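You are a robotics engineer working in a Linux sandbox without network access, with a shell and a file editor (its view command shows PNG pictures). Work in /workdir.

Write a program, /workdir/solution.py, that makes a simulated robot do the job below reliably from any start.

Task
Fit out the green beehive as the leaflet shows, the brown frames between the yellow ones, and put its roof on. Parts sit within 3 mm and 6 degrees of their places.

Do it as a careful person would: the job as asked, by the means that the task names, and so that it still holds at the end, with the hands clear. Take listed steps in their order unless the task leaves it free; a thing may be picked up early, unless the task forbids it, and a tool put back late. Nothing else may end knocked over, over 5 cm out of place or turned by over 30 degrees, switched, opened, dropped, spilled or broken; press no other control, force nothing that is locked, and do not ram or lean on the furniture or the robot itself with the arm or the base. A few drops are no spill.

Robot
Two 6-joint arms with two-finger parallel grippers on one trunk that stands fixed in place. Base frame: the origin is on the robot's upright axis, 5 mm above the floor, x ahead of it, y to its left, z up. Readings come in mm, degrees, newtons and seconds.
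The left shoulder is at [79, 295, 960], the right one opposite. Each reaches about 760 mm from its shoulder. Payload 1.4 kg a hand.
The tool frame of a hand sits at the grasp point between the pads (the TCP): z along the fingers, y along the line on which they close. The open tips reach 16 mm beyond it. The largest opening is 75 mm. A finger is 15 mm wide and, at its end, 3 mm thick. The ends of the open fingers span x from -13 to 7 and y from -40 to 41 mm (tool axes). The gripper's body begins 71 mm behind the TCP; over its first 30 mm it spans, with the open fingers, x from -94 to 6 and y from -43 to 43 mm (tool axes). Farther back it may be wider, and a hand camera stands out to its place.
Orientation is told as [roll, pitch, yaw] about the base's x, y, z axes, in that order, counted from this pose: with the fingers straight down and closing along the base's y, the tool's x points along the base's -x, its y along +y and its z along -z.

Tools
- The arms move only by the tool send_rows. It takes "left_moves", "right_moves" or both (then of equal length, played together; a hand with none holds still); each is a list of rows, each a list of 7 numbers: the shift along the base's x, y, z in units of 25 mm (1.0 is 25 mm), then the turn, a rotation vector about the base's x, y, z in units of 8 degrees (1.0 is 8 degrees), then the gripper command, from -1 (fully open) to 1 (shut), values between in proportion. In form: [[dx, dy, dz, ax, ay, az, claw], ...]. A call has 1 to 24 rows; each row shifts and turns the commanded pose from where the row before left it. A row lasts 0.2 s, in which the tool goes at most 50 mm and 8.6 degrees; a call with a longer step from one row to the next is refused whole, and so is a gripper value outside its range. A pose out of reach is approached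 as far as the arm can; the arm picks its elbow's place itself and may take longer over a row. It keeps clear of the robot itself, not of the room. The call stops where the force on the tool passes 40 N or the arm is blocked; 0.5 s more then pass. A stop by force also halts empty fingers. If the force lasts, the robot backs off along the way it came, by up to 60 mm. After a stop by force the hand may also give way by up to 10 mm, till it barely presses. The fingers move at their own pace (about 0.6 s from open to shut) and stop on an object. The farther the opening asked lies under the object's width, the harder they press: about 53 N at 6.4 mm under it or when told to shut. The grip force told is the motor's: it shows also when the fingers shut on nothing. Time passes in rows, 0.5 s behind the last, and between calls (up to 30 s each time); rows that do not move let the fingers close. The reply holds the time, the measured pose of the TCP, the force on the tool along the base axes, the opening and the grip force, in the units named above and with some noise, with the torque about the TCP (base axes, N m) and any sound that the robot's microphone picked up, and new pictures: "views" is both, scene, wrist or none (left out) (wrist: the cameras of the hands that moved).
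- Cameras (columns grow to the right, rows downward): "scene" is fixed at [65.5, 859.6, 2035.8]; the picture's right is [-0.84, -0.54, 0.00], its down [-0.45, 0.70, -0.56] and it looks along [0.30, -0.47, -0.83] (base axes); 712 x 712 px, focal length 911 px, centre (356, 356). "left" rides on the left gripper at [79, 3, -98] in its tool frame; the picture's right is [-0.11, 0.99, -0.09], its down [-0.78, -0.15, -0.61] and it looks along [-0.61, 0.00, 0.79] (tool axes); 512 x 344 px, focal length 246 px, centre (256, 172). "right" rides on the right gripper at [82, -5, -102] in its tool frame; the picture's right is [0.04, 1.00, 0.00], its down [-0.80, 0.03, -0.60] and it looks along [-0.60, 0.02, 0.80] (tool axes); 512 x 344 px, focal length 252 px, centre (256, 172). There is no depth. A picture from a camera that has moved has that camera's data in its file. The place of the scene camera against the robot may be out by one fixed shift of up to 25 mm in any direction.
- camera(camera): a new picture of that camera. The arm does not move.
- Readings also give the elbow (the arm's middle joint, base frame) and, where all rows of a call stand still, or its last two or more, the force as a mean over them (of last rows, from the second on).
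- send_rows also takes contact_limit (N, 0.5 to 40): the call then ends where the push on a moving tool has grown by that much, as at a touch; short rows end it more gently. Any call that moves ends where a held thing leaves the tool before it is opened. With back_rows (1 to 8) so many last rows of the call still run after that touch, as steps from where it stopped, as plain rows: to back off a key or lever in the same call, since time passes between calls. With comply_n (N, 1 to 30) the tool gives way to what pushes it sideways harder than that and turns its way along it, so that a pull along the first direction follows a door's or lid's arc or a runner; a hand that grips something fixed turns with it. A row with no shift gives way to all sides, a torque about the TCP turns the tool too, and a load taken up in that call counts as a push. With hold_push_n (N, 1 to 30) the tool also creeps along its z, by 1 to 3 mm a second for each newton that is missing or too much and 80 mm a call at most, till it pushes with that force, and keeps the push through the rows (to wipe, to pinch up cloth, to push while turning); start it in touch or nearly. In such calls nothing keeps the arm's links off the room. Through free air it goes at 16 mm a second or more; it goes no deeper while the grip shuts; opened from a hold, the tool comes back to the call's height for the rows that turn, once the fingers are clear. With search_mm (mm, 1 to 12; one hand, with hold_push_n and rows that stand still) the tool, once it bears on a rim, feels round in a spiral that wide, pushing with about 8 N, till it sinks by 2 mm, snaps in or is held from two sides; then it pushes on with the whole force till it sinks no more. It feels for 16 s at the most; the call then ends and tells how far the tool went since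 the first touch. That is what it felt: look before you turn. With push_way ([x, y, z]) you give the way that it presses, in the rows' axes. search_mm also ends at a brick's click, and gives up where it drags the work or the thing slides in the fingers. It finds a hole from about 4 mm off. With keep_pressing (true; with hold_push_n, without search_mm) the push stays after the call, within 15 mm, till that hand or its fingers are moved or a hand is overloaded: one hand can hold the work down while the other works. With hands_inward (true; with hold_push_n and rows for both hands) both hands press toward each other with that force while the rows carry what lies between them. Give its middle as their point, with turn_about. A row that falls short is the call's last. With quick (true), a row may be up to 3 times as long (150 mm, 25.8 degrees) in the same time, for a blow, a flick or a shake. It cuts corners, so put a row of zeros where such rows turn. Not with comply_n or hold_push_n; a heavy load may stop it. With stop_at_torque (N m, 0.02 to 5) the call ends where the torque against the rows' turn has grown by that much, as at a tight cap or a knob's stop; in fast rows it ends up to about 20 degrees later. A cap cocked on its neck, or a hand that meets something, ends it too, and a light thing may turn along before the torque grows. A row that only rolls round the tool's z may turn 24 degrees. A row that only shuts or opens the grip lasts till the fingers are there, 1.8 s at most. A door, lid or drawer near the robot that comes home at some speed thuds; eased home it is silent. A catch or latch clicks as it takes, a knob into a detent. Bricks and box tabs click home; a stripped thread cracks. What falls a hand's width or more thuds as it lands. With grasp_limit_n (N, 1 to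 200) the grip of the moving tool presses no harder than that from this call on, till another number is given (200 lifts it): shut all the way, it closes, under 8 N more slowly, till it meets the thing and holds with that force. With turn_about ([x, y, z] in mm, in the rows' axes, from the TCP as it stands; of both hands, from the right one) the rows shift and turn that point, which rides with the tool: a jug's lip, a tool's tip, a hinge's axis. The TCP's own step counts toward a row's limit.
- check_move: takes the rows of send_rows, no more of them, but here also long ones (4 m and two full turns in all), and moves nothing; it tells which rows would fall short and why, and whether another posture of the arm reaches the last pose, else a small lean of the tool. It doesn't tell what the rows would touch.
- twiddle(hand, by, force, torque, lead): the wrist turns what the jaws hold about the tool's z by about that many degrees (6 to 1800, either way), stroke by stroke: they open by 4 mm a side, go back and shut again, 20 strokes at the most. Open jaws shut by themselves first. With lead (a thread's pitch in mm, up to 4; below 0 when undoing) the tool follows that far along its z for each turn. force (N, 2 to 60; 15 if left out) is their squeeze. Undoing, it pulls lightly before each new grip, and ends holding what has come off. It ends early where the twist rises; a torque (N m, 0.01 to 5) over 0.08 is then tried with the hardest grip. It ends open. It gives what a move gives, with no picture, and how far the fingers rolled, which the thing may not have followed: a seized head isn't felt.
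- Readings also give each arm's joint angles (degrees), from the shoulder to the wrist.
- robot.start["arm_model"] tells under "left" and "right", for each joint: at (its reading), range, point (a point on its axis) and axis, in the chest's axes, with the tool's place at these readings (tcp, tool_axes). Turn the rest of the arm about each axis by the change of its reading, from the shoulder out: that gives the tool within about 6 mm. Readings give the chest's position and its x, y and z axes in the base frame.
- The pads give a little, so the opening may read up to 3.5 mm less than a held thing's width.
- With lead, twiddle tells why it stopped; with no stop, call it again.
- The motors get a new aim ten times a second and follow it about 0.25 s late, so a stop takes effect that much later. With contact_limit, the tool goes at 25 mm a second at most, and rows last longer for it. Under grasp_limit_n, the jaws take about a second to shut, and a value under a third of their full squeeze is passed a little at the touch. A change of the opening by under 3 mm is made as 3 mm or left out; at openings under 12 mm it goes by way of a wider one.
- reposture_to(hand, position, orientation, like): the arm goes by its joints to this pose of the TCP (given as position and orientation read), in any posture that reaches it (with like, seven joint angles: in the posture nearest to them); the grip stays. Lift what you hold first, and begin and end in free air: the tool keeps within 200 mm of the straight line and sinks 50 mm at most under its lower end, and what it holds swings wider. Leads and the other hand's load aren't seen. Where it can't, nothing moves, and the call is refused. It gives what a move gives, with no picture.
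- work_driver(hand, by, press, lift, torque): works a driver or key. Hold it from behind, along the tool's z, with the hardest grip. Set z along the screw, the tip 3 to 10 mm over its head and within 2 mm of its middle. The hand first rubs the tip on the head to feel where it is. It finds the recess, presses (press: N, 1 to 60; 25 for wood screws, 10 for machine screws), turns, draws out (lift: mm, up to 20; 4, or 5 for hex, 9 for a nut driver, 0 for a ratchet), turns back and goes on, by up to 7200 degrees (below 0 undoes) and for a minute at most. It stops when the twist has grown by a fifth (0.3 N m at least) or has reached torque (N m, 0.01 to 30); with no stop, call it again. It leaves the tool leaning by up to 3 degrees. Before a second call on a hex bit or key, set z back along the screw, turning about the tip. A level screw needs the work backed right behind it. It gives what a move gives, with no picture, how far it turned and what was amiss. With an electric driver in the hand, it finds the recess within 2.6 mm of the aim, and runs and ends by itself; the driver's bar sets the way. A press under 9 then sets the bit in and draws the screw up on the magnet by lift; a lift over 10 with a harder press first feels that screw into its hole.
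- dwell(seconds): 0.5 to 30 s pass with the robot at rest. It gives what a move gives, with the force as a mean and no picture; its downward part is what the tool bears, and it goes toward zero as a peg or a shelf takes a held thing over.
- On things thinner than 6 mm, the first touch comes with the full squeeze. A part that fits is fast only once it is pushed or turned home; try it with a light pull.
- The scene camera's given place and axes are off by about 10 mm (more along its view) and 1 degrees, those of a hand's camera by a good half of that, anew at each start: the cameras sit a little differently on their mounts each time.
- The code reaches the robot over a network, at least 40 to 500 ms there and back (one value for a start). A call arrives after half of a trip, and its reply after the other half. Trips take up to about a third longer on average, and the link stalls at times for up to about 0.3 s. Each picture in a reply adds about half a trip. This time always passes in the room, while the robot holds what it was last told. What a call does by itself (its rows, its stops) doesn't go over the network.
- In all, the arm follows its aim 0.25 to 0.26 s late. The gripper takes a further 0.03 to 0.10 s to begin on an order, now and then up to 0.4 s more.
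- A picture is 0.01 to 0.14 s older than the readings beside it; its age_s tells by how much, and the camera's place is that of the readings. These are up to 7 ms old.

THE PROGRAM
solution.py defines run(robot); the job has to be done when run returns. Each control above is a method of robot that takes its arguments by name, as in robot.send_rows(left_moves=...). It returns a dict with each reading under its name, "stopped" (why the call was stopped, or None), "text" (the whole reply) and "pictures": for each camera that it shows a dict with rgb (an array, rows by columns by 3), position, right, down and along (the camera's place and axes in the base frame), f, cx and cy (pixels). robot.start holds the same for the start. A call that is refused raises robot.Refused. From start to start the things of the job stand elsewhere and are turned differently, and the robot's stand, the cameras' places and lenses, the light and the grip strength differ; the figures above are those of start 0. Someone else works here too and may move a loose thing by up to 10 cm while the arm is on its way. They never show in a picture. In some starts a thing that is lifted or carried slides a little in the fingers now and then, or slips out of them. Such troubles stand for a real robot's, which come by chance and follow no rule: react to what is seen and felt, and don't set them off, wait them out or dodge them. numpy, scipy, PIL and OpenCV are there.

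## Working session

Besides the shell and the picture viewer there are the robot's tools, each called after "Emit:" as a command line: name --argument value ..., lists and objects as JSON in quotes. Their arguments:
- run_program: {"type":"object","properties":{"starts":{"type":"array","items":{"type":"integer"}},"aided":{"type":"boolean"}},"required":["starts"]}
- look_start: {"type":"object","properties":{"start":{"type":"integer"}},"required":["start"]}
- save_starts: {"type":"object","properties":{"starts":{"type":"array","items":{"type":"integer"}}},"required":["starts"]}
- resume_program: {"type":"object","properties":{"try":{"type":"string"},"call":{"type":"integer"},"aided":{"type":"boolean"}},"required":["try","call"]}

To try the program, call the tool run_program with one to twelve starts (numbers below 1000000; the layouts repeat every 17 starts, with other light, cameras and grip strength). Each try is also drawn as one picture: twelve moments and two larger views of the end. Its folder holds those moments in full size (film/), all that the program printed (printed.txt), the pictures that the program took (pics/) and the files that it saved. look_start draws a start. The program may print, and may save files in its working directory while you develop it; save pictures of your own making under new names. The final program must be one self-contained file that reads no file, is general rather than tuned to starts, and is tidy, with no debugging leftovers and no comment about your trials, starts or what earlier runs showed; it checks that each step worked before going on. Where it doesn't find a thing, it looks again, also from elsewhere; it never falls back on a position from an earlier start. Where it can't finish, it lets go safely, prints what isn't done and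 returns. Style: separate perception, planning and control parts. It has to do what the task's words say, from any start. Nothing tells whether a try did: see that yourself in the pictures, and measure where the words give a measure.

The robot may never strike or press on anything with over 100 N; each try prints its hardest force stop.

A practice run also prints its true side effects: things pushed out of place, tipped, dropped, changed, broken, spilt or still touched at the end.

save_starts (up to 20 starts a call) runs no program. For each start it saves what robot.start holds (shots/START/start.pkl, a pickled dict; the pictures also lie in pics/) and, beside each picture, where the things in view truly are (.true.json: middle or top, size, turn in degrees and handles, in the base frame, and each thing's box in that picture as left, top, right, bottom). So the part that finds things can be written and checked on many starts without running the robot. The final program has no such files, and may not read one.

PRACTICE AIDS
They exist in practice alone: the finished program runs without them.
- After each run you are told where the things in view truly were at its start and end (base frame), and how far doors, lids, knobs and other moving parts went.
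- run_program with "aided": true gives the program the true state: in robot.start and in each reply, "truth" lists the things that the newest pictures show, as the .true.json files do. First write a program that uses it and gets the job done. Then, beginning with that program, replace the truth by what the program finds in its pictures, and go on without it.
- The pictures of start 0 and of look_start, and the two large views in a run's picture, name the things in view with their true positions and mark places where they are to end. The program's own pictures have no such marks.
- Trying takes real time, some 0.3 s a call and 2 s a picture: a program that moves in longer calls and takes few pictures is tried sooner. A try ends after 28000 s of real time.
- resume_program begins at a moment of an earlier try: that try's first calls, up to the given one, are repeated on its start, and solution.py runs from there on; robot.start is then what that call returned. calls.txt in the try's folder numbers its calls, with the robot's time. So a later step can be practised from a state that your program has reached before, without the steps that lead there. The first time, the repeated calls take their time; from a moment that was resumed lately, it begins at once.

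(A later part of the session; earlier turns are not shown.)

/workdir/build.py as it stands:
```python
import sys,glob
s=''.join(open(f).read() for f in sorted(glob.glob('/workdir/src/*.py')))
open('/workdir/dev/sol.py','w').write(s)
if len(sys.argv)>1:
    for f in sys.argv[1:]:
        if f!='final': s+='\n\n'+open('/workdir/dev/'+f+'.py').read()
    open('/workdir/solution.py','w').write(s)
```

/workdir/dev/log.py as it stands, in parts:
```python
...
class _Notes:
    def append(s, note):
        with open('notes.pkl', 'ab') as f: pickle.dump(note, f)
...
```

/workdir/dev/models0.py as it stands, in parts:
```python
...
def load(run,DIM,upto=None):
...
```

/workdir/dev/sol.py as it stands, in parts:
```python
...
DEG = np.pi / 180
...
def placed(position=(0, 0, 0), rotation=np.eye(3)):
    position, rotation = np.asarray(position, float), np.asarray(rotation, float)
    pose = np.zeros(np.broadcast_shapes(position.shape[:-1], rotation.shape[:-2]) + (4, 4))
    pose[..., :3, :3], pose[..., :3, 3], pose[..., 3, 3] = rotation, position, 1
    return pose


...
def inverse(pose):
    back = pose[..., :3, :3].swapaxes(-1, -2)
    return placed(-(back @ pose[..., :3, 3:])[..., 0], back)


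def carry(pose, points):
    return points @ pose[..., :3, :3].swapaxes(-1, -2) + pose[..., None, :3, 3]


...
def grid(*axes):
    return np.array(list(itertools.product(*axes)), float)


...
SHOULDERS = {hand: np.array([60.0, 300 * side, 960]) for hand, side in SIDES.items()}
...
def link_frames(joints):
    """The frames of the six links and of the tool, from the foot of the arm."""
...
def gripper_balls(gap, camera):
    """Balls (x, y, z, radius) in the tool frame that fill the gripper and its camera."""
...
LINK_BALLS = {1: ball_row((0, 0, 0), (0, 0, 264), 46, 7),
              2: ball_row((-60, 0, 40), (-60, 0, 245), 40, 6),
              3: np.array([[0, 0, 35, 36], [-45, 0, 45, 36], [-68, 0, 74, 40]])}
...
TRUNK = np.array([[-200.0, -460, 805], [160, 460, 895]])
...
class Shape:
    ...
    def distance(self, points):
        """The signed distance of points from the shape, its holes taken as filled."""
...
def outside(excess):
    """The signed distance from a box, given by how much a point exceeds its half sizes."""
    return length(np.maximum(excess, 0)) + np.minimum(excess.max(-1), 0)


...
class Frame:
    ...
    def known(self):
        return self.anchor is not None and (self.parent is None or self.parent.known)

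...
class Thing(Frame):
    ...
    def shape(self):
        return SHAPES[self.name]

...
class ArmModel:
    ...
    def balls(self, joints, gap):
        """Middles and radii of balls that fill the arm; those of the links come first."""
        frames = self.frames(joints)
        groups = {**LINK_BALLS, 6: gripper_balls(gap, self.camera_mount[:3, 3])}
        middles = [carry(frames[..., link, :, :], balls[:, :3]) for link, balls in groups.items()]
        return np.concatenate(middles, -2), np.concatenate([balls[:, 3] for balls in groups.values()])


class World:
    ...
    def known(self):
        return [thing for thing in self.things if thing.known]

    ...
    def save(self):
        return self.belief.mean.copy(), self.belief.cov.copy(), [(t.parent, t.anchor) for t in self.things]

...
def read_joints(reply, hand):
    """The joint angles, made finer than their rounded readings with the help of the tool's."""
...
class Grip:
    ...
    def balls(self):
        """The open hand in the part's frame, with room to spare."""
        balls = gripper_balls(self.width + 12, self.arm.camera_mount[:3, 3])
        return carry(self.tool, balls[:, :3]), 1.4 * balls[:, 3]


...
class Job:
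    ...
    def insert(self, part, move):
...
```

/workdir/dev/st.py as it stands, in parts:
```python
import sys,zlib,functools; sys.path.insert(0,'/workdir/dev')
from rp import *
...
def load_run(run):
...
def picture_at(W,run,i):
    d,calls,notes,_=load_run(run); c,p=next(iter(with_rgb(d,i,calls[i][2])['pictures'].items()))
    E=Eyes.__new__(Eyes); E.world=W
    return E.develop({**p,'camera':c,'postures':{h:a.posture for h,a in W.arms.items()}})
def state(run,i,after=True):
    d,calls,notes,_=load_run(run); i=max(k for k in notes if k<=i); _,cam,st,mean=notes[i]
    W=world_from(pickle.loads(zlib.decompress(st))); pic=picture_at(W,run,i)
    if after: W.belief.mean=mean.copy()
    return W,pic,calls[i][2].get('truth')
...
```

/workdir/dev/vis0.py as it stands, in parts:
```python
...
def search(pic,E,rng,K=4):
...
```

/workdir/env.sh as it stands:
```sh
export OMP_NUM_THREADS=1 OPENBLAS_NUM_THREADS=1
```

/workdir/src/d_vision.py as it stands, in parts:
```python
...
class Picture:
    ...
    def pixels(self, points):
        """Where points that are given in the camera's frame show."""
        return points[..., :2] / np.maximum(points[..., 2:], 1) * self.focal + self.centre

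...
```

```bash
cd /workdir; for s in 4 7 8 9 10; do echo == $s; grep -v "hover\|lined" runs/012_start$s/trace.txt | cut -c1-150 | head -32; done | head -120
```

```text
== 4
43 survey []
43 MOVE ('landing board', 'r32 w30 [0.0 -21.3 17.8]', 0.8, 'seat') cpu 33 sim 75 wall 156
59    before grasp [1.4 0.4 0.2 0.5 -2.2 -0.4] gap 52.0 holde:0.42/109 landi:0.69/82
62    lifted [0.6 0.1 -0.2 0.2 -3.1 -1.1] gap 29.8 holde:0.47/94 landi:0.72/72
82     stroke [0.4 -0.4 34.2] [3.0 0.5 0.1] max 34.8 hive:0.74/423 landi:0.78/76
95     stroke [0.6 -0.8 34.9] [3.1 0.1 0.8] max 36.0 hive:0.73/410 landi:0.79/76
103     stroke [0.8 -0.3 34.8] [2.9 0.1 0.5] max 35.6 hive:0.72/415 landi:0.79/78
116     stroke [0.1 -1.4 34.9] [3.7 0.8 0.3] max 35.8 hive:0.74/413 landi:0.80/76
123     stroke [0.5 0.0 34.8] [2.6 0.4 -0.3] max 35.5 hive:0.74/419 landi:0.78/74
136     stroke [-0.6 -1.1 34.8] [3.8 0.7 -0.1] max 35.5 hive:0.75/408 landi:0.79/76
149     stroke [0.0 -3.0 35.2] [3.4 0.2 0.7] max 36.3 hive:0.73/394 landi:0.79/64
154     stroke [0.9 -0.8 34.7] [1.4 0.2 0.2] max 35.0 hive:0.74/410 landi:0.77/66
159     stroke [0.3 0.8 34.1] [1.2 0.5 -0.3] max 34.5 hive:0.76/392 landi:0.78/76
160 SETBACK the landing board does not go in
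160 MOVE ('landing board', 'r29 w31 [0.2 -20.4 17.5]', 5.9, 'table') cpu 42 sim 226 wall 280
166 HEARD/STOPPED None stopped in row 7 (right hand): the held thing left the tool; the commanded pose is now the measured one
167 SETBACK the right arm was stopped: stopped in row 7 (right hand): the held thing left the tool; the commanded pose is now the measured one
177 MOVE ('landing board', 'l-24 w30 [0.0 -21.3 17.7]', 0.0, 'seat') cpu 43 sim 264 wall 307
190    before grasp [-0.2 -0.7 0.7 -0.8 0.9 -0.2] gap 52.0 landi:0.65/102
193    lifted [-0.3 0.0 1.1 0.1 -0.5 0.2] gap 29.6 landi:0.77/98
197 shifted? crown board 2 True [ 0. -0.  0.]
210     stroke [6.1 1.7 33.1] [8.8 -0.7 -8.5] max 40.0 hive:0.72/338 landi:0.80/96
223     stroke [5.7 1.0 32.5] [9.0 0.6 -7.6] max 38.9 hive:0.75/306 landi:0.81/95
236     stroke [5.9 0.5 34.7] [9.1 0.2 -7.7] max 41.1 hive:0.80/250 landi:0.81/95
249     stroke [6.3 1.5 31.3] [9.5 -0.3 -8.2] max 38.2 hive:0.79/372 landi:0.80/98 crown:0.46/24
262     stroke [5.4 1.1 32.8] [9.6 -0.3 -7.3] max 39.1 hive:0.80/263 landi:0.80/96
275     stroke [5.5 0.8 32.5] [9.6 -0.4 -7.1] max 38.7 hive:0.81/263 landi:0.81/97
288     stroke [3.5 1.1 33.0] [10.0 -0.5 -5.6] max 38.3 hive:0.80/245 landi:0.80/98
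301     stroke [5.0 1.0 33.0] [9.3 0.3 -6.6] max 38.8 hive:0.80/264 landi:0.81/96
314     stroke [4.8 -0.5 32.4] [7.7 0.3 -6.4] max 37.8 hive:0.80/290 landi:0.80/96
315 SETBACK the landing board does not go in
315 MOVE ('landing board', 'l-25 w31 [0.2 -21.7 17.8]', 0.0, 'seat') cpu 49 sim 401 wall 437
== 7
43 survey []
43 MOVE ('landing board', 'l-0 w30 [0.0 -21.9 18.3]', 11.6, 'table') cpu 35 sim 82 wall 160
54    before grasp [-0.8 -0.3 0.3 0.0 0.0 -0.1] gap 52.6 landi:0.81/68
57    lifted [-0.7 -0.0 0.8 0.1 -0.7 0.1] gap 30.4 landi:0.85/68
65 MOVE ('landing board', 'l28 w31 [0.0 -21.9 18.3]', 6.0, 'seat') cpu 37 sim 145 wall 199
77    before grasp [1.1 0.6 -0.6 -0.5 0.1 0.1] gap 52.6 landi:0.82/77
80    lifted [0.4 -0.2 -1.1 -0.5 -0.0 -0.0] gap 30.8 landi:0.83/69
96     stroke [1.1 -0.1 34.8] [0.5 -0.6 -1.5] max 35.8 hive:0.84/378 landi:0.84/69
106     stroke [-1.3 -1.2 34.6] [0.9 -0.7 -0.7] max 35.2 hive:0.84/345 landi:0.83/56
119     stroke [0.4 -0.8 34.6] [1.3 -0.9 -0.3] max 35.0 hive:0.83/367 landi:0.82/63
132     stroke [1.4 -0.7 34.7] [1.3 -0.9 -0.5] max 35.3 hive:0.84/370 landi:0.83/64
139     stroke [-0.3 -2.0 34.7] [1.4 -0.7 -0.6] max 35.3 hive:0.83/348 landi:0.82/58
147     stroke [-1.2 -0.7 34.7] [0.7 -0.4 -1.0] max 35.5 hive:0.84/341 landi:0.83/57
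157     stroke [-0.3 3.3 30.3] [1.6 -1.0 0.6] max 31.0 hive:0.82/350 landi:0.82/72
159     home [-1.1 0.2 5.8] [-0.7 0.3 0.1] max 6.0 hive:0.68/443 landi:0.74/68
161     home [0.3 0.5 7.6] [-0.7 0.4 0.2] max 7.8 hive:0.75/442 landi:0.73/67
163     home [0.2 0.6 8.1] [-0.8 0.3 0.2] max 8.4 hive:0.74/439 landi:0.76/69
164 SETBACK the landing board does not go home
164 MOVE ('landing board', 'l27 w31 [-0.2 -20.8 17.6]', 8.8, 'table') cpu 44 sim 260 wall 302
175 MOVE ('landing board', 'l32 w31 [0.0 -21.9 18.3]', 3.3, 'seat') cpu 45 sim 274 wall 315
185    before grasp [0.6 0.2 -0.3 0.2 0.3 0.2] gap 52.6 landi:0.81/77
188    lifted [-0.4 -0.1 -0.8 0.3 0.3 0.5] gap 30.4 landi:0.75/66
204     stroke [1.0 -1.0 34.9] [1.4 -0.4 -1.2] max 35.9 hive:0.85/356 landi:0.78/67
211     stroke [-0.5 0.9 31.8] [2.0 -0.7 -0.3] max 32.3 hive:0.83/347 landi:0.76/68
221     stroke [1.2 -1.0 34.5] [1.6 -1.1 -0.6] max 35.2 hive:0.84/341 landi:0.78/68
234     stroke [0.2 2.9 30.4] [1.3 -1.0 -0.8] max 31.1 hive:0.83/350 landi:0.77/66
236     home [0.4 0.1 1.2] [-0.2 0.1 -0.0] max 1.2 hive:0.76/453 landi:0.76/55
240   SEATED landing board [0.7 -0.9 -0.0 0.4 0.2 0.5] hive:0.83/429 landi:0.81/58
240 MOVE ('entrance slide', 'l40 w14 [0.0 -14.6 54.3]', 2.0, 'seat') cpu 49 sim 350 wall 381
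250 shifted? holder 2 True [-0.  0.  0.]
253    before grasp [-0.3 -0.2 -0.4 -0.2 0.3 0.8] gap 35.5 holde:0.56/120 entra:0.68/20
256    lifted [-0.9 -0.1 -0.6 -0.1 0.6 0.1] gap 13.7 holde:0.47/214 entra:0.82/52
== 8
43 survey ['rack']
43 MOVE ('landing board', 'l32 w31 [0.0 -22.6 18.8]', 0.6, 'seat') cpu 64 sim 85 wall 192
58    before grasp [-0.8 -0.3 0.1 0.4 0.1 0.3] gap 53.4 landi:0.79/79
61    lifted [-1.4 -0.1 0.0 0.0 0.0 -0.0] gap 31.3 landi:0.75/70
70     stroke [-0.9 0.6 31.9] [4.5 -0.4 -0.2] max 32.9 hive:0.75/408 landi:0.76/73
77     stroke [-0.8 0.5 32.7] [4.6 -0.5 0.3] max 33.7 hive:0.74/405 landi:0.76/72
83     stroke [-0.9 0.5 33.0] [4.6 -0.4 1.1] max 34.6 hive:0.77/404 landi:0.76/72
91     stroke [-3.3 -3.6 37.6] [3.8 -0.6 0.8] max 38.9 hive:0.77/370 landi:0.75/72
96     stroke [-2.3 -4.1 37.1] [3.0 -0.1 0.4] max 37.9 hive:0.77/381 landi:0.76/72
109     stroke [-0.9 0.6 32.2] [3.1 -0.4 0.9] max 33.5 hive:0.76/423 landi:0.75/74
121     stroke [0.2 0.5 31.9] [4.3 -0.4 0.5] max 33.0 hive:0.75/406 landi:0.76/71
126     stroke [-1.5 0.3 35.2] [4.5 -0.4 0.8] max 36.7 hive:0.76/395 landi:0.77/72
133     stroke [-2.3 -4.8 37.3] [3.2 -0.3 0.1] max 38.0 hive:0.78/390 landi:0.75/73
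134 SETBACK the landing board does not go in
134 MOVE ('landing board', 'l32 w32 [-0.0 -22.8 18.0]', 0.3, 'seat') cpu 70 sim 228 wall 301
145     stroke [-2.8 -4.0 38.2] [4.0 -0.3 1.3] max 39.8 hive:0.76/370 landi:0.76/74
158     stroke [-0.8 0.5 33.7] [4.9 -0.5 1.7] max 35.8 hive:0.75/404 landi:0.76/74
164     stroke [-2.5 -3.6 37.7] [3.8 -0.4 0.8] max 38.9 hive:0.77/372 landi:0.72/72
170     stroke [-1.0 0.2 34.7] [3.9 -0.2 1.1] max 36.2 hive:0.77/395 landi:0.75/71
175     stroke [-2.9 -4.5 37.2] [3.1 -0.2 0.4] max 38.1 hive:0.76/388 landi:0.73/72
185     stroke [-0.4 0.6 31.0] [4.0 -0.3 0.5] max 32.2 hive:0.75/412 landi:0.75/72
188     home [0.3 0.5 2.2] [-0.7 0.2 0.0] max 2.3 hive:0.70/422 landi:0.77/56
190     home [0.3 0.4 2.2] [-1.3 0.2 -0.1] max 2.5 hive:0.69/424 landi:0.74/55
192     home [0.3 0.4 2.1] [-1.8 0.4 0.1] max 2.5 hive:0.72/449 landi:0.75/56
193 SETBACK the landing board does not go home
193 MOVE ('landing board', 'l33 w32 [0.0 -22.8 18.0]', 0.3, 'seat') cpu 73 sim 297 wall 370
209     stroke [-2.2 0.2 34.7] [5.4 -0.6 3.2] max 37.9 hive:0.75/379 landi:0.77/73
214     stroke [-0.9 0.5 32.7] [4.2 -0.4 1.0] max 34.2 hive:0.77/407 landi:0.76/73
219     stroke [-2.0 -3.9 37.5] [3.5 -0.4 0.5] max 38.5 hive:0.76/386 landi:0.74/74
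227     stroke [-0.9 0.7 31.6] [4.8 -0.4 1.1] max 33.3 hive:0.75/411 landi:0.76/74
238     stroke [-0.9 0.5 32.6] [3.9 -0.3 0.6] max 33.8 hive:0.76/405 landi:0.75/73
243     stroke [-0.7 0.4 31.9] [4.4 -0.4 0.4] max 33.1 hive:0.76/410 landi:0.76/73
== 9
43 survey []
43 MOVE ('landing board', 'l32 w31 [0.0 -22.1 18.4]', 0.6, 'seat') cpu 33 sim 84 wall 157
55    before grasp [0.4 0.3 0.3 -0.1 0.5 -0.7] gap 52.5 landi:0.70/77
58    lifted [-0.4 -0.1 0.0 0.3 1.2 -0.8] gap 30.8 landi:0.76/70 float:0.39/86
74     stroke [0.3 -1.9 36.4] [0.8 -0.4 -1.3] max 37.4 hive:0.76/318 landi:0.73/80
87     stroke [-0.2 -2.1 36.9] [-1.1 -0.8 -2.3] max 38.6 hive:0.76/309 landi:0.76/70
100     stroke [0.4 -1.9 37.2] [-1.0 -0.3 -2.8] max 39.2 hive:0.77/304 landi:0.76/68
113     stroke [0.4 -1.5 37.1] [-0.3 -0.1 -2.3] max 38.6 hive:0.74/308 landi:0.74/70
126     stroke [-0.3 -1.8 37.1] [-0.7 -0.2 -2.3] max 38.7 hive:0.73/308 landi:0.74/69
139     stroke [1.3 -2.5 37.2] [-0.5 -0.4 -2.4] max 38.8 hive:0.78/306 landi:0.76/68
152     stroke [1.7 -1.2 37.3] [-0.7 -0.1 -2.8] max 39.3 hive:0.75/300 landi:0.74/69
162     stroke [-0.2 -0.6 36.4] [-0.0 -0.3 -1.0] max 37.1 hive:0.78/298 landi:0.78/60
175     stroke [0.0 -3.8 37.3] [-0.5 -0.2 -2.8] max 39.2 hive:0.76/305 landi:0.76/70
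176 SETBACK the landing board does not go in
176 MOVE ('landing board', 'l32 w32 [-0.3 -21.8 18.3]', 0.3, 'seat') cpu 40 sim 273 wall 307
192     stroke [0.6 -1.3 36.7] [1.1 -0.5 -0.9] max 37.5 hive:0.77/308 landi:0.79/60
201     stroke [0.2 -1.4 36.8] [1.1 -0.3 -1.7] max 38.1 hive:0.77/319 landi:0.72/79
214     stroke [0.9 -1.6 36.7] [1.0 -0.1 -1.6] max 37.9 hive:0.76/319 landi:0.76/68
227     stroke [-0.5 -2.6 37.2] [-0.6 -0.0 -2.5] max 39.0 hive:0.76/305 landi:0.77/69
240     stroke [-1.0 -1.7 37.1] [-0.9 0.1 -2.6] max 39.0 hive:0.75/310 landi:0.77/68
```

```bash
cd /workdir; ls runs/012_start8/film runs/012_start4/film | head -40; python - <<'E'
from PIL import Image
import glob
fs=[sorted(glob.glob('/workdir/runs/012_start8/film/*'))[5],sorted(glob.glob('/workdir/runs/012_start4/film/*'))[2],sorted(glob.glob('/workdir/runs/012_start4/film/*'))[6],sorted(glob.glob('/workdir/runs/012_start9/film/*'))[5]]
ims=[Image.open(f) for f in fs]; print([i.size for i in ims])
w,h=ims[0].size
o=Image.new('RGB',(2*w,2*h))
for k,i in enumerate(ims): o.paste(i,(k%2*w,k//2*h))
o.save('tmp/a.png')
E
```

```text
runs/012_start4/film:
00_0s.png
01_41s.png
02_75s.png
03_140s.png
04_183s.png
05_235s.png
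06_281s.png
07_374s.png
08_469s.png
09_574s.png
10_657s.png
11_752s.png

runs/012_start8/film:
00_0s.png
01_39s.png
02_65s.png
03_124s.png
04_142s.png
05_197s.png
06_242s.png
07_332s.png
08_402s.png
09_538s.png
10_608s.png
11_689s.png
[(640, 400), (640, 400), (640, 400), (640, 400)]
```

View /workdir/tmp/a.png

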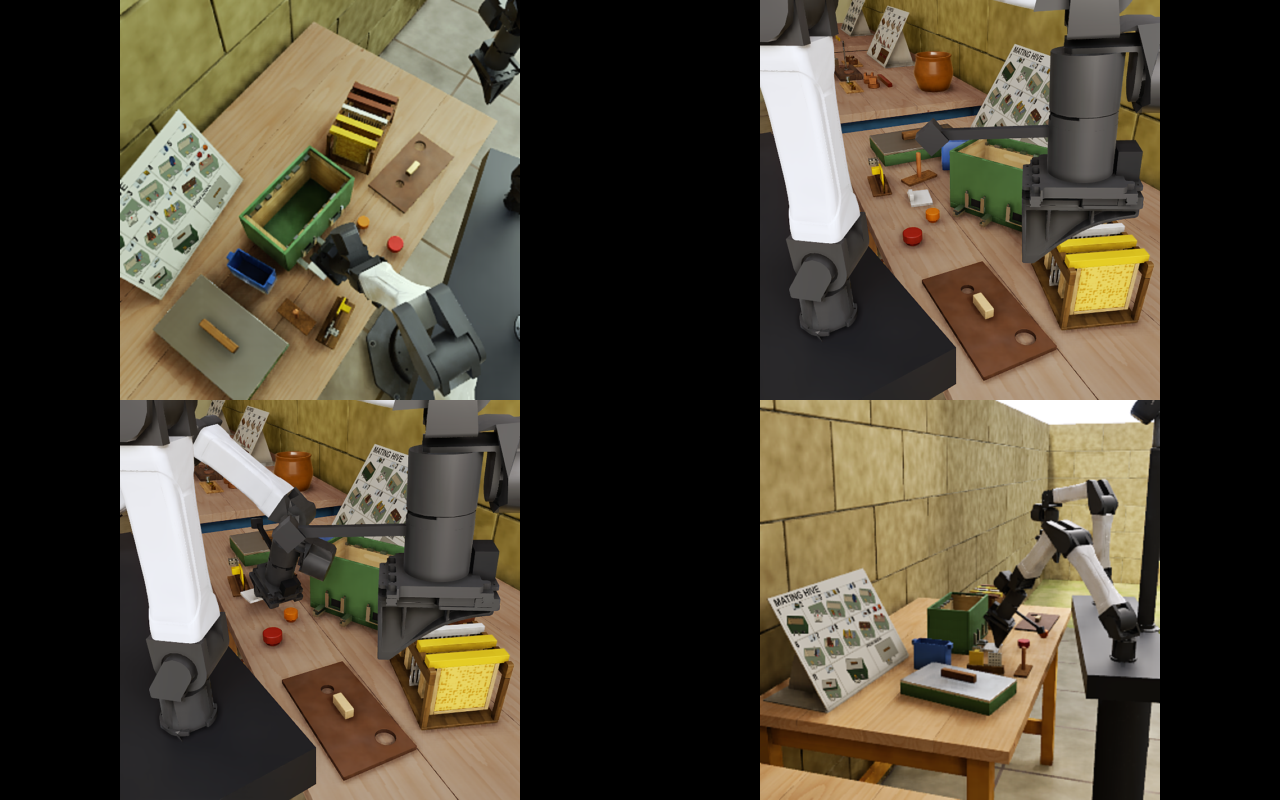

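```bash
cd /workdir; . ./env.sh; python build.py; cat > tmp/nb.py <<'E'
import sys; sys.path.insert(0,'/workdir/dev')
from st import *
np.set_printoptions(precision=1,suppress=True,linewidth=170)
for a in sys.argv[1:]:
    run,i=a.split(':'); W,pic,tr=state(run.replace('_','_start'),int(i)); arm=pic.carrier
    m,r=arm.balls(arm.posture.joints,arm.posture.gap); loc=carry(inverse(arm.pose),m); out=[]
    for t in W.known():
        if t.parent is arm: continue
        d=t.shape.distance(carry(inverse(t.pose),m)/t.scale)*t.scale-r
        for k in np.argsort(d)[:2]: out.append((d[k],t.name,k))
    d=m[:,2]-r; out.append((d.min(),'table',d.argmin()))
    T=carry(W.base.pose,TRUNK); d=outside(np.abs(m-T.mean(0))-np.ptp(T,axis=0)/2)-r; d[:7]=99; out.append((d.min(),'trunk',d.argmin()))
    print(a,'joints',arm.posture.joints/DEG,'cam',arm.camera_mount[:3,3])
    for d,n,k in sorted(out)[:4]: print('    ',round(d,1),n,k,loc[k],r[k].round(1))
E
python tmp/nb.py 012_7:159 012_7:163 012_7:236 012_4:82 012_4:210 012_9:100 012_8:77 012_8:91 012_8:190
```

```text
012_7:159 joints [-38.2  41.4  97.2  16.8  13.2  26.7] cam [  84.    -4.6 -105. ]
     6.7 hive 92 [-73.4  26.5 -54. ] 11.3
     6.8 hive 104 [-82.  33. -77.] 14.0
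     17.2 table 19 [  4.4 -16.6  14.8] 1.4
     25.5 feeder 116 [  90.    -4.6 -113. ] 18.0
012_7:163 joints [-37.4  43.5  93.3  18.5  12.3  25.2] cam [  84.    -4.6 -105. ]
     8.2 hive 104 [-82.  33. -77.] 14.0
     8.3 hive 92 [-73.4  26.5 -54. ] 11.3
     17.6 table 19 [  4.4 -16.6  14.8] 1.4
     20.1 feeder 116 [  90.    -4.6 -113. ] 18.0
012_7:236 joints [-38.1  42.   98.2  10.3  15.5  25.1] cam [  84.    -4.6 -105. ]
     11.2 hive 88 [-73.4 -26.5 -54. ] 11.3
     11.6 hive 92 [-73.4  26.5 -54. ] 11.3
     16.5 table 19 [  4.4 -16.7  14.8] 1.4
     19.5 feeder 116 [  90.    -4.6 -113. ] 18.0
012_4:82 joints [ 33.   31.6 122.3  -4.4  -3.7 -14.2] cam [  85.2   -7.3 -107.8]
     13.0 table 19 [  4.4 -16.3  14.8] 1.4
     37.6 cell plug 37 [-8.  16.7  5. ] 1.9
     37.7 cell plug 20 [-6.1 16.2 14.8] 1.4
     41.8 hive 92 [-73.4  26.1 -54. ] 11.3
012_4:210 joints [ -64.4   55.5   85.    26.6   33.2 -104.2] cam [  83.7    9.7 -105.6]
     -2.4 feed bung 88 [-73.4 -26.1 -54. ] 11.3
     6.8 feed bung 80 [-46.6 -23.9 -40. ] 9.1
     11.8 table 20 [-6.1 16.3 14.8] 1.4
     36.1 cell plug 42 [ -2.9 -17.2  -0. ] 2.4
012_9:100 joints [-47.6  42.2  95.2  14.4  19.5  31.6] cam [  77.7    4.7 -108.2]
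     16.1 table 19 [  4.4 -16.9  14.8] 1.4
     42.9 feed bung 75 [  1.6 -22.4 -30. ] 7.0
     43.2 feed bung 67 [  3.1 -20.5 -21. ] 5.1
     44.1 hive 92 [-73.4  26.7 -54. ] 11.3
012_8:77 joints [-39.3  36.8 112.2  -4.   13.4  15.9] cam [  79.2    1.2 -102.5]
     13.3 table 23 [ 4.4 17.1 14.8] 1.4
     25.5 entrance slide 107 [ -6.  33. -77.] 14.0
     32.4 entrance slide 95 [ -1.9  27.  -54. ] 11.3
     42.5 holder 87 [ -0.1  24.8 -40. ] 9.1
012_8:91 joints [-39.2  36.8 112.3  -2.9  13.1  16.6] cam [  79.2    1.2 -102.5]
     9.7 table 23 [ 4.4 17.1 14.8] 1.4
     20.7 entrance slide 107 [ -6.  33. -77.] 14.0
     28.0 entrance slide 95 [ -1.9  27.  -54. ] 11.3
     37.0 holder 87 [ -0.1  24.8 -40. ] 9.1
012_8:190 joints [-36.9  43.4  95.7  11.1  10.6  14.3] cam [  79.2    1.2 -102.5]
     12.6 hive 88 [-73.4 -27.  -54. ] 11.3
     12.9 hive 92 [-73.4  27.  -54. ] 11.3
     17.9 table 19 [  4.4 -17.1  14.8] 1.4
     36.1 entrance slide 116 [  85.2    1.2 -110.5] 18.0
```

```bash
cd /workdir; . ./env.sh; grep -n "" runs/012_start9/trace.txt | sed -n 5,14p | cut -c1-140; cat tmp/jc.py; python tmp/jc.py 012_start9 86 100
```

```text
5:66     hover 33.9 aim [0. 0.] [-1.3 -0.0 39.5] [-0.1 -0.0 0.2] max 39.7 hive:0.79/330 landi:0.80/59
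6:72     lined [-0.2  0.1] [0.2 -1.4 38.0] [0.7 0.3 -1.3] max 39.0 
7:74     stroke [0.3 -1.9 36.4] [0.8 -0.4 -1.3] max 37.4 hive:0.76/318 landi:0.73/80
8:76     hover 33.9 aim [ 0.3 -0.1] [-2.4 -0.3 37.6] [-0.2 -0.0 -0.1] max 37.7 hive:0.78/325 landi:0.79/58
9:85     lined [-0.   0.3] [0.7 -2.8 42.2] [-1.5 0.3 -2.9] max 44.3 
10:87     stroke [-0.2 -2.1 36.9] [-1.1 -0.8 -2.3] max 38.6 hive:0.76/309 landi:0.76/70
11:89     hover 33.9 aim [ 0.4 -0.3] [-4.5 -1.1 37.7] [-0.5 0.1 0.2] max 37.9 hive:0.78/315 landi:0.79/58
12:98     lined [ 0.  -0.1] [0.5 -2.3 39.9] [-1.3 0.3 -3.1] max 42.1 
13:100     stroke [0.4 -1.9 37.2] [-1.0 -0.3 -2.8] max 39.2 hive:0.77/304 landi:0.76/68
14:102     hover 33.9 aim [ 0.7 -0.3] [-3.1 -0.5 38.0] [-0.4 0.2 0.3] max 38.3 hive:0.78/326 landi:0.79/58
import sys,pickle,numpy as np; np.set_printoptions(precision=2,suppress=True,linewidth=170)
F=pickle.load(open('/workdir/tmp/fr.pkl','rb')); run=sys.argv[1].replace('_','_start')
for f in F:
    if f['run']==run and int(sys.argv[2])<=f['i']<=int(sys.argv[3]): print(f['i'],'n' if f['nudge'] else len(f['c']),'dq',f['q1']-f['q0'],'q-c',f['q1']-f['c'][-1],f['f']); q=f['q1']
print(q)Traceback (most recent call last):
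  File "/workdir/tmp/jc.py", line 5, in <module>
    print(q)
          ^
NameError: name 'q' is not defined
```

```bash
cd /workdir; . ./env.sh; python tmp/jc.py 012_9 86 100;  python tmp/jc.py 012_8 84 96
```

```text
86 5 dq [ 0.85 -0.06  0.17 -1.2  -0.6  -0.03] q-c [-0.47 -0.1   0.43  2.01 -0.66  0.07] [-0.9, -1.0, 0.3]
88 5 dq [-0.93  0.1  -0.17  0.93  2.32  2.43] q-c [ 0.42 -0.83  0.86 -0.34 -0.93 -0.59] [-1.2, 0.9, 0.6]
90 n dq [ 0.12 -0.03  0.04 -0.6  -1.72 -1.64] q-c [ 0.11 -0.08  0.3   0.29  0.26  0.22] [0.6, -1.3, 0.0]
91 n dq [ 0.09 -0.01 -0.03  0.17 -0.01 -0.98] q-c [ 0.08 -0.06  0.23 -0.61 -0.07  0.27] [-0.4, -0.6, 0.5]
92 n dq [-0.02  0.03  0.01  0.4   0.02 -0.31] q-c [-0.03 -0.02  0.27 -0.25 -0.03  0.47] [-0.5, 1.2, 0.7]
93 n dq [ 0.1  -0.01  0.02 -0.29 -0.03 -0.48] q-c [ 0.09 -0.06  0.28  0.55 -0.08  0.18] [-0.4, -0.7, 0.7]
94 n dq [ 0.01 -0.02  0.05 -0.02  0.01  0.22] q-c [ 0.   -0.07  0.31  0.03 -0.04 -0.19] [0.0, -0.9, 0.2]
95 n dq [-0.02  0.04 -0.05  0.03  0.    0.07] q-c [-0.03 -0.01  0.21  0.08 -0.05 -0.41] [0.2, -0.4, -0.2]
96 n dq [0. 0. 0. 0. 0. 0.] q-c [-0.01 -0.05  0.26  0.05 -0.06 -0.43] [-0.5, -0.3, -0.4]
97 n dq [-0.02 -0.    0.01  0.    0.01  0.1 ] q-c [-0.03 -0.05  0.26  0.05 -0.04 -0.43] [0.1, 0.0, -0.5]
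98 n dq [0. 0. 0. 0. 0. 0.] q-c [-0.01 -0.05  0.26  0.05 -0.06 -0.45] [-0.7, 0.3, -0.4]
99 5 dq [ 0.47 -0.04  0.14 -0.63 -0.29  0.01] q-c [-0.67 -0.09  0.4   2.15 -0.35  0.1 ] [-2.4, 0.5, -0.2]
[-47.59  42.2   95.19  14.38  19.51  31.6 ]
84 6 dq [ 0.51  0.08 -3.65  8.08 -2.02 -0.81] q-c [-0.22  0.18  0.31 -0.28  0.45  0.05] [-1.1, -0.6, -0.3]
86 n dq [-0.09 -0.01  0.04  0.03  0.03  0.31] q-c [-0.01  0.12 -0.06  0.71 -0.08 -0.3 ] [-1.0, 1.0, -0.1]
87 n dq [-0.04 -0.    0.02 -0.08  0.2   0.17] q-c [ 0.04  0.13 -0.08  0.81 -0.55 -0.51] [0.7, 0.0, 0.0]
88 n dq [-0.09 -0.01  0.01 -0.5  -0.01  0.21] q-c [-0.01  0.12 -0.1   0.25 -0.12 -0.42] [0.7, 0.1, -0.5]
89 n dq [ 0.01 -0.04  0.    0.51 -0.   -0.  ] q-c [ 0.09  0.09 -0.1  -0.22 -0.11 -0.07] [0.1, -0.1, -0.2]
90 5 dq [-0.03 -0.01  4.02 -7.49  0.99  0.01] q-c [ 0.05  0.12 -0.08  2.02 -1.02 -0.05] [-1.2, -0.6, -0.3]
92 6 dq [ 0.    0.46 -4.3   8.01 -1.19 -0.4 ] q-c [ 0.03 -0.63  0.59 -0.31  0.47  0.15] [-1.6, 1.0, 0.4]
94 n dq [-0.09 -0.05 -0.12 -0.52  0.12 -0.01] q-c [-0.01  0.08 -0.22  0.93  0.01 -0.08] [0.5, 0.0, 0.2]
95 5 dq [-0.01  0.    3.1  -5.7   0.96  0.01] q-c [ 0.07  0.13 -0.47  2.55 -0.88 -0.05] [-1.0, 0.6, 1.2]
[-39.33  37.23 111.    -1.11  12.97  16.21]
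```

```bash
cd /workdir; . ./env.sh; grep -h "STOPPED\|MOVE\|SETBACK" runs/012_start[012]/trace.txt | cut -c1-170 | head -24; cat > tmp/tb.py <<'E'
import sys; sys.path.insert(0,'/workdir/dev')
from st import *
np.set_printoptions(precision=1,suppress=True,linewidth=170)
for run in ('012_start0','012_start2'):
    d,calls,notes,_=load_run(run)
    for i,(n,kw,r) in enumerate(calls):
        if isinstance(r,dict) and r.get('stopped') and 'body' in r['stopped']:
            W,pic,tr=state(run,i); arm=W.arms['left']; q=read_joints(r,'left')
            fr=placed(SHOULDERS['left'])@link_frames(q); groups={**LINK_BALLS,6:gripper_balls(r['left_finger_gap'],arm.camera_mount[:3,3])}
            m=np.vstack([carry(fr[l],b[:,:3]) for l,b in groups.items()]); rad=np.concatenate([b[:,3] for b in groups.values()])
            dd=outside(np.abs(m-TRUNK.mean(0))-np.ptp(TRUNK,axis=0)/2)-rad; dd[:7]=99; k=dd.argmin()
            m2,_=arm.balls(q,r['left_finger_gap'])
            print(run,i,k,m[k],rad[k],dd[k].round(1),'believed',carry(inverse(W.base.pose),m2)[k]); break
E
python tmp/tb.py; cat tmp/e3a.py | head -40
```

```text
43 MOVE ('landing board', 'l28 w30 [0.0 -21.7 18.1]', 7.9, 'seat') cpu 29 sim 78 wall 142
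50 SETBACK the left arm was stopped: out of reach
50 MOVE ('landing board', 'l28 w30 [0.0 -21.7 18.1]', 8.0, 'seat') cpu 30 sim 116 wall 163
56 SETBACK the left arm was stopped: out of reach
56 MOVE ('landing board', 'l28 w30 [0.0 -21.7 18.1]', 8.0, 'seat') cpu 31 sim 121 wall 168
62 SETBACK the left arm was stopped: out of reach
62 MOVE ('landing board', 'l28 w30 [0.0 -21.7 18.1]', 8.0, 'seat') cpu 31 sim 127 wall 174
68 SETBACK the left arm was stopped: out of reach
68 MOVE ('landing board', 'l28 w30 [0.0 -21.7 18.1]', 8.0, 'seat') cpu 32 sim 133 wall 179
74 SETBACK the left arm was stopped: out of reach
74 MOVE ('landing board', 'l28 w30 [0.0 -21.7 18.1]', 8.0, 'seat') cpu 33 sim 139 wall 184
80 SETBACK the left arm was stopped: out of reach
43 MOVE ('landing board', 'r28 w30 [0.0 -21.6 18.0]', 5.6, 'seat') cpu 37 sim 78 wall 162
102 SETBACK the landing board does not go home
102 MOVE ('landing board', 'r28 w31 [-0.1 -21.0 17.0]', 12.4, 'table') cpu 42 sim 177 wall 238
114 MOVE ('landing board', 'r28 w30 [0.0 -21.6 18.0]', 6.6, 'seat') cpu 43 sim 197 wall 256
184 SETBACK the landing board does not go home
184 MOVE ('landing board', 'r28 w31 [-0.2 -21.6 16.9]', 12.8, 'table') cpu 48 sim 276 wall 329
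196 MOVE ('landing board', 'l28 w30 [0.0 -21.6 18.0]', 6.9, 'seat') cpu 50 sim 294 wall 347
305 SETBACK the landing board does not go in
305 MOVE None cpu 56 sim 417 wall 458
305 SETBACK no way to bring the landing board to its place
305 MOVE None cpu 56 sim 417 wall 458
305 SETBACK no way to bring the landing board to its place
import sys,glob,re,collections; sys.path.insert(0,'/workdir/dev')
from base0 import *
L=pickle.load(open('runs/009_start3/log.pkl','rb'))
for e in L:
    m=re.search(r'\(row (\d+): ([^;]*)',e['text']); e['row'],e['why']=(int(m[1]),m[2]) if m else (None,None)
if __name__=='__main__':
    print(collections.Counter((e['tag'],e['why']) for e in L))
    for e in [e for e in L if e['tag']=='arm'][:50]:
        pl,Rl=fk('left',e['other'])
        if e['row']:
            p,R=fk('right',e['qs'][e['row']-1]); print(e['row'],np.round((p+R[:,2]*16-pl)@Rl),np.round(R[:,2]@Rl,1),np.round(R[:,0]@Rl,1),e['why'][-10:])
        else: print('free')
```

```bash
cd /workdir; . ./env.sh; sed -i "s/r.get('stopped') and 'body' in r\['stopped'\]/'robot.s body' in str(r).replace(chr(39),'.')/" tmp/tb.py; python tmp/tb.py; cat > tmp/tb2.py <<'E'
import sys,re,collections; sys.path.insert(0,'/workdir/dev')
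from sol import *
import pickle
np.set_printoptions(precision=0,suppress=True,linewidth=170)
L=pickle.load(open('runs/009_start3/log.pkl','rb'))
print(L[0].keys(), np.array(L[0]['qs']).shape)
for e in L:
    m=re.search(r'\(row (\d+): ([^;]*)',e['text']); e['row'],e['why']=(int(m[1]),m[2]) if m else (None,None)
print(collections.Counter((e['tag'],e['why']) for e in L)); print(np.array(L[0]['qs'])[:2]*100)
E
python tmp/tb2.py
```

```text
012_start0 49 116 [191.  145.8 861.9] 18.0 13.0 believed [189.3 147.1 861.1]
012_start2 50 116 [183.5  -3.2 860. ] 18.0 5.5 believed [192.1  15.4 856.4]
dict_keys(['h', 'qs', 'tag', 'text', 'other']) (24, 6)
Counter({('body', None): 104, ('arm', None): 76, ('body', "the arm would meet the robot's body"): 66, ('arm', 'the arm would meet the other arm'): 14})
[[-23.  28. 153. 130.  -1.  34.]
 [  2.  47. 141. 123.  -2.  20.]]
```

```bash
cd /workdir; . ./env.sh; cat >> tmp/tb2.py <<'E'
def cl(h,q):
    fr=placed(SHOULDERS[h])@link_frames(np.array(q)); groups={**LINK_BALLS,6:gripper_balls(75,np.array([80,0,-100.]))}
    m=np.vstack([carry(fr[l],b[:,:3]) for l,b in groups.items()]); rad=np.concatenate([b[:,3] for b in groups.values()])
    dd=outside(np.abs(m-TRUNK.mean(0))-np.ptp(TRUNK,axis=0)/2)-rad; dd[:7]=99; k=dd.argmin(); return k,dd[k].round(),m[k]
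rows=[]
for e in L:
    if e['tag']=='body' and e['row'] and e['row']>1:
        a,b=cl(e['h'],e['qs'][e['row']-2]),cl(e['h'],e['qs'][e['row']-1]); rows.append((b[0],a[1],b[1],b[2]))
for r in sorted(rows,key=lambda r:(r[0],r[2])): print(*r,end=' | ')
E
python tmp/tb2.py | tail -1
```

```text
13 8.0 -1.0 [ 195. -158.  884.] | 16 15.0 14.0 [ 153. -283.  911.] | 19 25.0 25.0 [ 152. -381.  921.] | 20 -14.0 -14.0 [ 119. -330.  882.] | 20 21.0 18.0 [ 163. -198.  914.] | 23 26.0 26.0 [ 147. -304.  923.] | 23 67.0 66.0 [ 159. -159.  962.] | 31 5.0 -7.0 [ 154. -398.  870.] | 31 76.0 68.0 [ 207. -150.  946.] | 40 -16.0 -23.0 [ 140. -346.  870.] | 51 11.0 3.0 [ 165. -238.  898.] | 59 -27.0 -33.0 [ 130. -248.  866.] | 60 -40.0 -45.0 [118.  28. 854.] | 63 -17.0 -23.0 [ 140. -148.  875.] | 67 -14.0 -23.0 [ 141. -117.  877.] | 67 -4.0 -8.0 [ 152. -286.  892.] | 69 -24.0 -32.0 [133. -56. 866.] | 71 47.0 43.0 [ 180. -250.  938.] | 71 56.0 46.0 [ 204. -246.  922.] | 75 -25.0 -31.0 [134.   1. 871.] | 75 -4.0 -14.0 [ 153. -131.  888.] | 76 -37.0 -43.0 [123. -69. 859.] | 87 5.0 -6.0 [ 163. -454.  886.] | 91 -20.0 -32.0 [ 139. -387.  844.] | 91 -14.0 -26.0 [ 146. -430.  836.] | 91 -9.0 -21.0 [ 150. -196.  880.] | 92 -19.0 -31.0 [ 141. -215.  847.] | 92 -17.0 -29.0 [142. -97. 863.] | 92 -17.0 -26.0 [144. -37. 819.] | 92 -5.0 -15.0 [ 154. -292.  808.] | 92 -2.0 -7.0 [157.  91. 800.] | 95 -25.0 -37.0 [ 135. -125.  864.] | 95 -6.0 -18.0 [154. -90. 840.] | 95 -4.0 -16.0 [155. -14. 821.] | 95 -2.0 -14.0 [ 157. -412.  819.] | 98 -13.0 -13.0 [ 161. -452.  841.] | 104 -6.0 -12.0 [162. -66. 822.] | 109 -9.0 -16.0 [164. -11. 911.] | 109 -4.0 -15.0 [ 177. -146.  894.] | 110 16.0 8.0 [ 186. -130.  924.] | 116 -40.0 -50.0 [ 126. -190.  863.] | 116 -35.0 -35.0 [  68. -165.  878.] | 116 -33.0 -33.0 [ 117. -305.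  880.] | 116 -33.0 -33.0 [ 117. -295.  880.] | 116 -29.0 -29.0 [ 113. -297.  884.] | 116 -28.0 -28.0 [  94. -359.  885.] | 116 -24.0 -24.0 [  18. -122.  889.] | 116 -11.0 -23.0 [ 155. -249.  882.] | 116 -12.0 -23.0 [ 155. -173.  876.] | 116 -9.0 -21.0 [ 157. -362.  869.] | 116 -19.0 -19.0 [105. -22. 894.] | 116 -4.0 -16.0 [ 162. -338.  807.] | 116 6.0 -6.0 [172.  -4. 849.] | 116 8.0 -4.0 [ 174. -126.  822.] | 116 12.0 0.0 [178. -74. 854.] | 116 8.0 -0.0 [ 173. -128.  793.] | 116 13.0 1.0 [178. -76. 799.] | 116 9.0 9.0 [ 128. -298.  922.] | 116 10.0 10.0 [ 132. -311.  923.] | 116 18.0 18.0 [ 149. -305.  931.] | 116 28.0 28.0 [ 141. -330.  941.] | 116 28.0 28.0 [ 121. -359.  941.] | 116 30.0 30.0 [ 133. -319.  943.] | 116 47.0 47.0 [ 115. -240.  960.] | 116 68.0 68.0 [ 132. -319.  981.] | 116 87.0 87.0 [ 114. -314. 1000.] | 
```

```bash
cd /workdir; . ./env.sh; sed -n 1,60p dev/rp.py; ls runs/012_start4/pics | grep scene | head -20
```

```text
import sys,pickle,time,glob; sys.path.insert(0,'/workdir/dev')
from tworld import *
def calls_of(run):
    d=glob.glob(f'/workdir/runs/{run}')[0]; L=pickle.load(open(d+'/log.pkl','rb'))
    files={c:sorted(glob.glob(f'{d}/pics/*_{c}.png'),key=lambda f:int(f.split('/')[-1].split('_')[0])) for c in('left','right','scene')}
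    for _,_,r in L['calls']:
        if isinstance(r,dict):
            for c,p in r['pictures'].items(): p['file']=files[c].pop(0) if files[c] else None
    return d,L['calls'],L['notes']
def with_rgb(d,i,r):
    r=dict(r); r['pictures']={c:{**p,'rgb':cv2.imread(p['file'])[:,:,::-1].copy()} for c,p in r['pictures'].items()}; return r
def overlay(W,pic,sc=2,things=None,mask=True):
    im=cv2.resize((np.clip(pic.colours,0,1)**.85*255).astype(np.uint8)[:,:,::-1],None,fx=sc,fy=sc,interpolation=cv2.INTER_CUBIC).copy()
    sv=W.save()
    with W.at(pic.postures):
        for o in Tracker(W).outlines(pic,things or W.known(),spacing=3):
            m=Matches(o,3); _,w=m.pull(o.pixels,.8)
            for p,wi,w0 in zip(o.pixels,w,o.weights): cv2.circle(im,tuple((((p+.5)*sc-.5)*8).round().astype(int)),6,(0,255,0) if wi>.5*w0 else (0,0,255),-1,cv2.LINE_AA,3)
    W.restore(sv)
    if mask:
        h=cv2.resize(pic.hidden,None,fx=sc,fy=sc,interpolation=cv2.INTER_NEAREST); im[(cv2.dilate(h,np.ones((2,2)))-h)>0]=(255,128,0)
    return im[::-1,::-1].copy() if pic.size[0]==512 else cv2.copyMakeBorder(cv2.resize(im,(int(344*sc),)*2,interpolation=cv2.INTER_AREA),0,0,0,int(512*sc)-int(344*sc),cv2.BORDER_CONSTANT)
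def tile(ims,cols,out='/workdir/tmp/a.png',labels=None):
    ims=list(ims)
    for i,im in enumerate(ims): cv2.putText(im,str(labels[i] if labels else i),(5,18),0,.6,(0,255,255),2)
    while len(ims)%cols: ims.append(ims[0]*0)
    cv2.imwrite(out,np.vstack([np.hstack(ims[k:k+cols]) for k in range(0,len(ims),cols)]))
def errors(W,truth):
    out=[]
    for t in W.things:
        c=[u for u in truth if NAMES.get(u['name'],u['name'])==t.name]
        if not t.known: out.append(t.name+' MISSING'); continue
        if not c: continue
        p=carry(inverse(W.base.pose),t.middle[None])[0]; u=min(c,key=lambda u:length(u['centre']-p)); e=p-u['centre']
        per=360 if t.name in('hive','crown board','landing board','entrance slide','vent slide') else 180
        yaw=(np.degrees(np.arctan2(t.pose[1,0],t.pose[0,0]))-u['yaw']+per/2)%per-per/2
        if any(k in t.name for k in('bung','plug')): yaw=0
        out.append((t.name,e,yaw))
    return out
000_scene.json
000_scene.png
054_scene.json
054_scene.png
057_scene.json
057_scene.png
062_scene.json
062_scene.png
078_scene.json
078_scene.png
083_scene.json
083_scene.png
186_scene.json
186_scene.png
190_scene.json
190_scene.png
193_scene.json
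193_scene.png
206_scene.json
206_scene.png
```

```bash
cd /workdir; . ./env.sh; cat > tmp/gb.py <<'E'
import sys; sys.path.insert(0,'/workdir/dev')
from st import *
run='012_start4'; d,calls,notes,_=load_run(run)
W,pic,tr=state(run,50); i=next(i for i,c in enumerate(calls) if i>40 and 'scene' in c[2]['pictures'])
pic=picture_at(W,run,i); arm=W.arms['right']; sc=2.4
im=cv2.resize((np.clip(pic.colours,0,1)**.6*255).astype(np.uint8)[:,:,::-1],None,fx=sc,fy=sc,interpolation=cv2.INTER_CUBIC).copy()
m,r=arm.balls(arm.posture.joints,arm.posture.gap); c=carry(inverse(pic.pose),m); off=np.array([float(x) for x in sys.argv[1:3]])
for p,rad,z in zip(pic.pixels(c)+off,r,c[:,2]):
    if z>50: cv2.circle(im,tuple((p*sc).astype(int)),int(rad*pic.focal/z*sc),(0,255,0),1,cv2.LINE_AA)
box=carry(inverse(pic.pose)@arm.pose,grid((-94,6),(-43,43),(-71,-101)))
for a,b in itertools.combinations(range(8),2):
    if bin(a^b).count('1')==1: cv2.line(im,*[tuple(((p+off)*sc).astype(int)) for p in pic.pixels(box[[a,b]])],(0,0,255),1,cv2.LINE_AA)
cv2.imwrite('tmp/a.png',im[:1250,600:])
E
python tmp/gb.py 0 0
```

```text
(no output)
```

View /workdir/tmp/a.png

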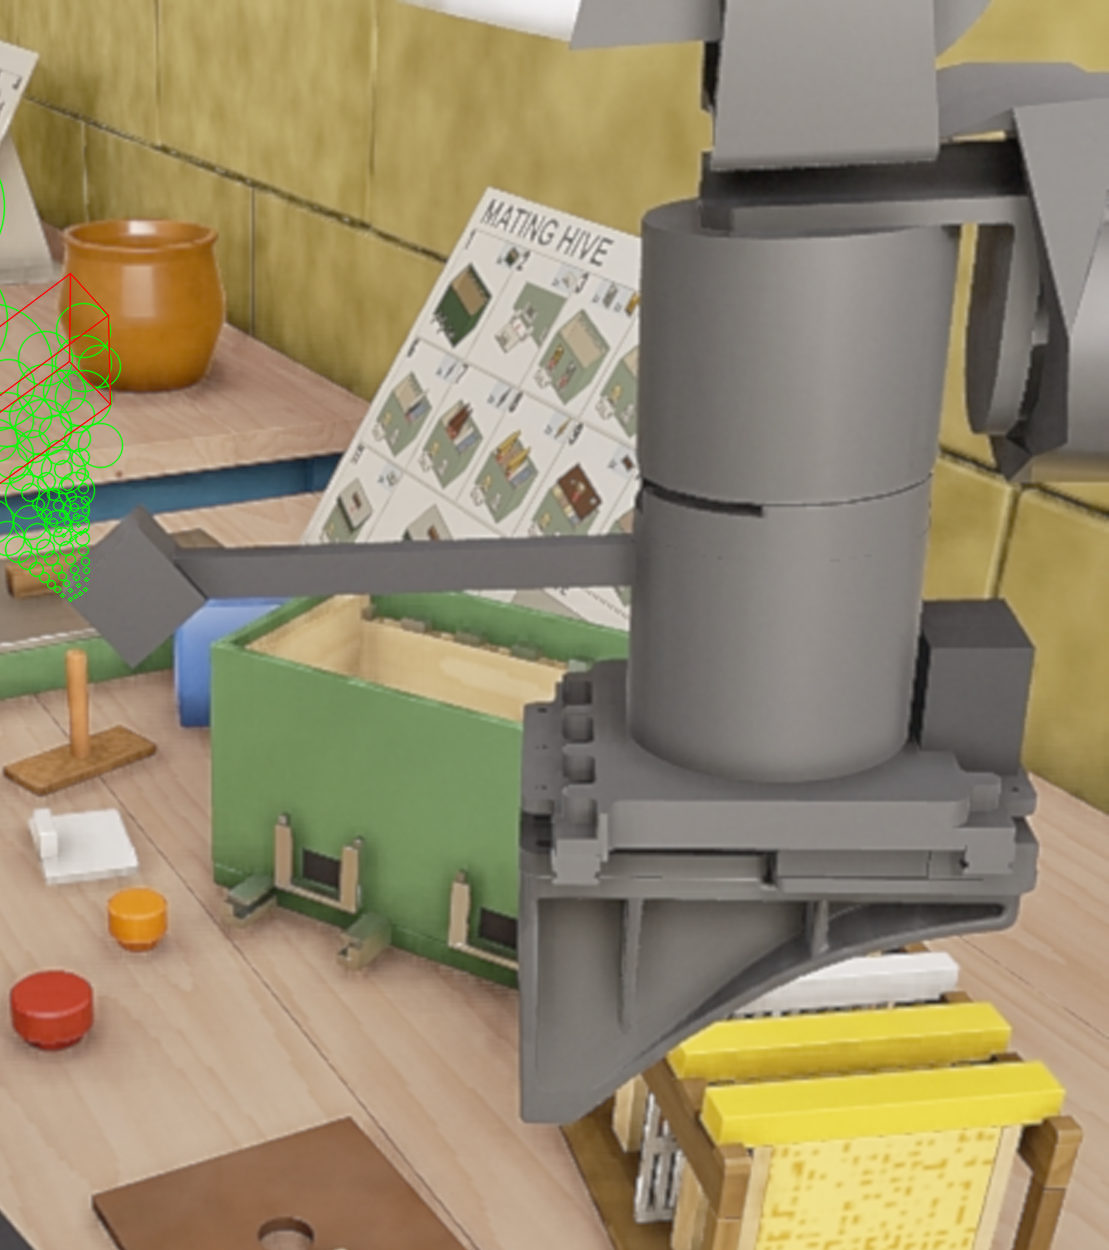

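```bash
cd /workdir; . ./env.sh; sed -i "s/arm=W.arms\['right'\]; sc=2.4/arm=W.arms['right']; sc=2.4; rr=next(c[2] for c in calls[i::-1] if 'right_position' in c[2]); arm.posture=Posture(read_joints(rr,'right'),rr['right_finger_gap']); print(arm.posture.gap,arm.camera_mount[:3,3],carry(inverse(arm.pose),pic.pose[None,:3,3]))/" tmp/gb.py; python tmp/gb.py 0 0
```

```text
4.4 [  85.19   -7.29 -107.8 ] [[  -0.84 -363.35 -246.13]]
```

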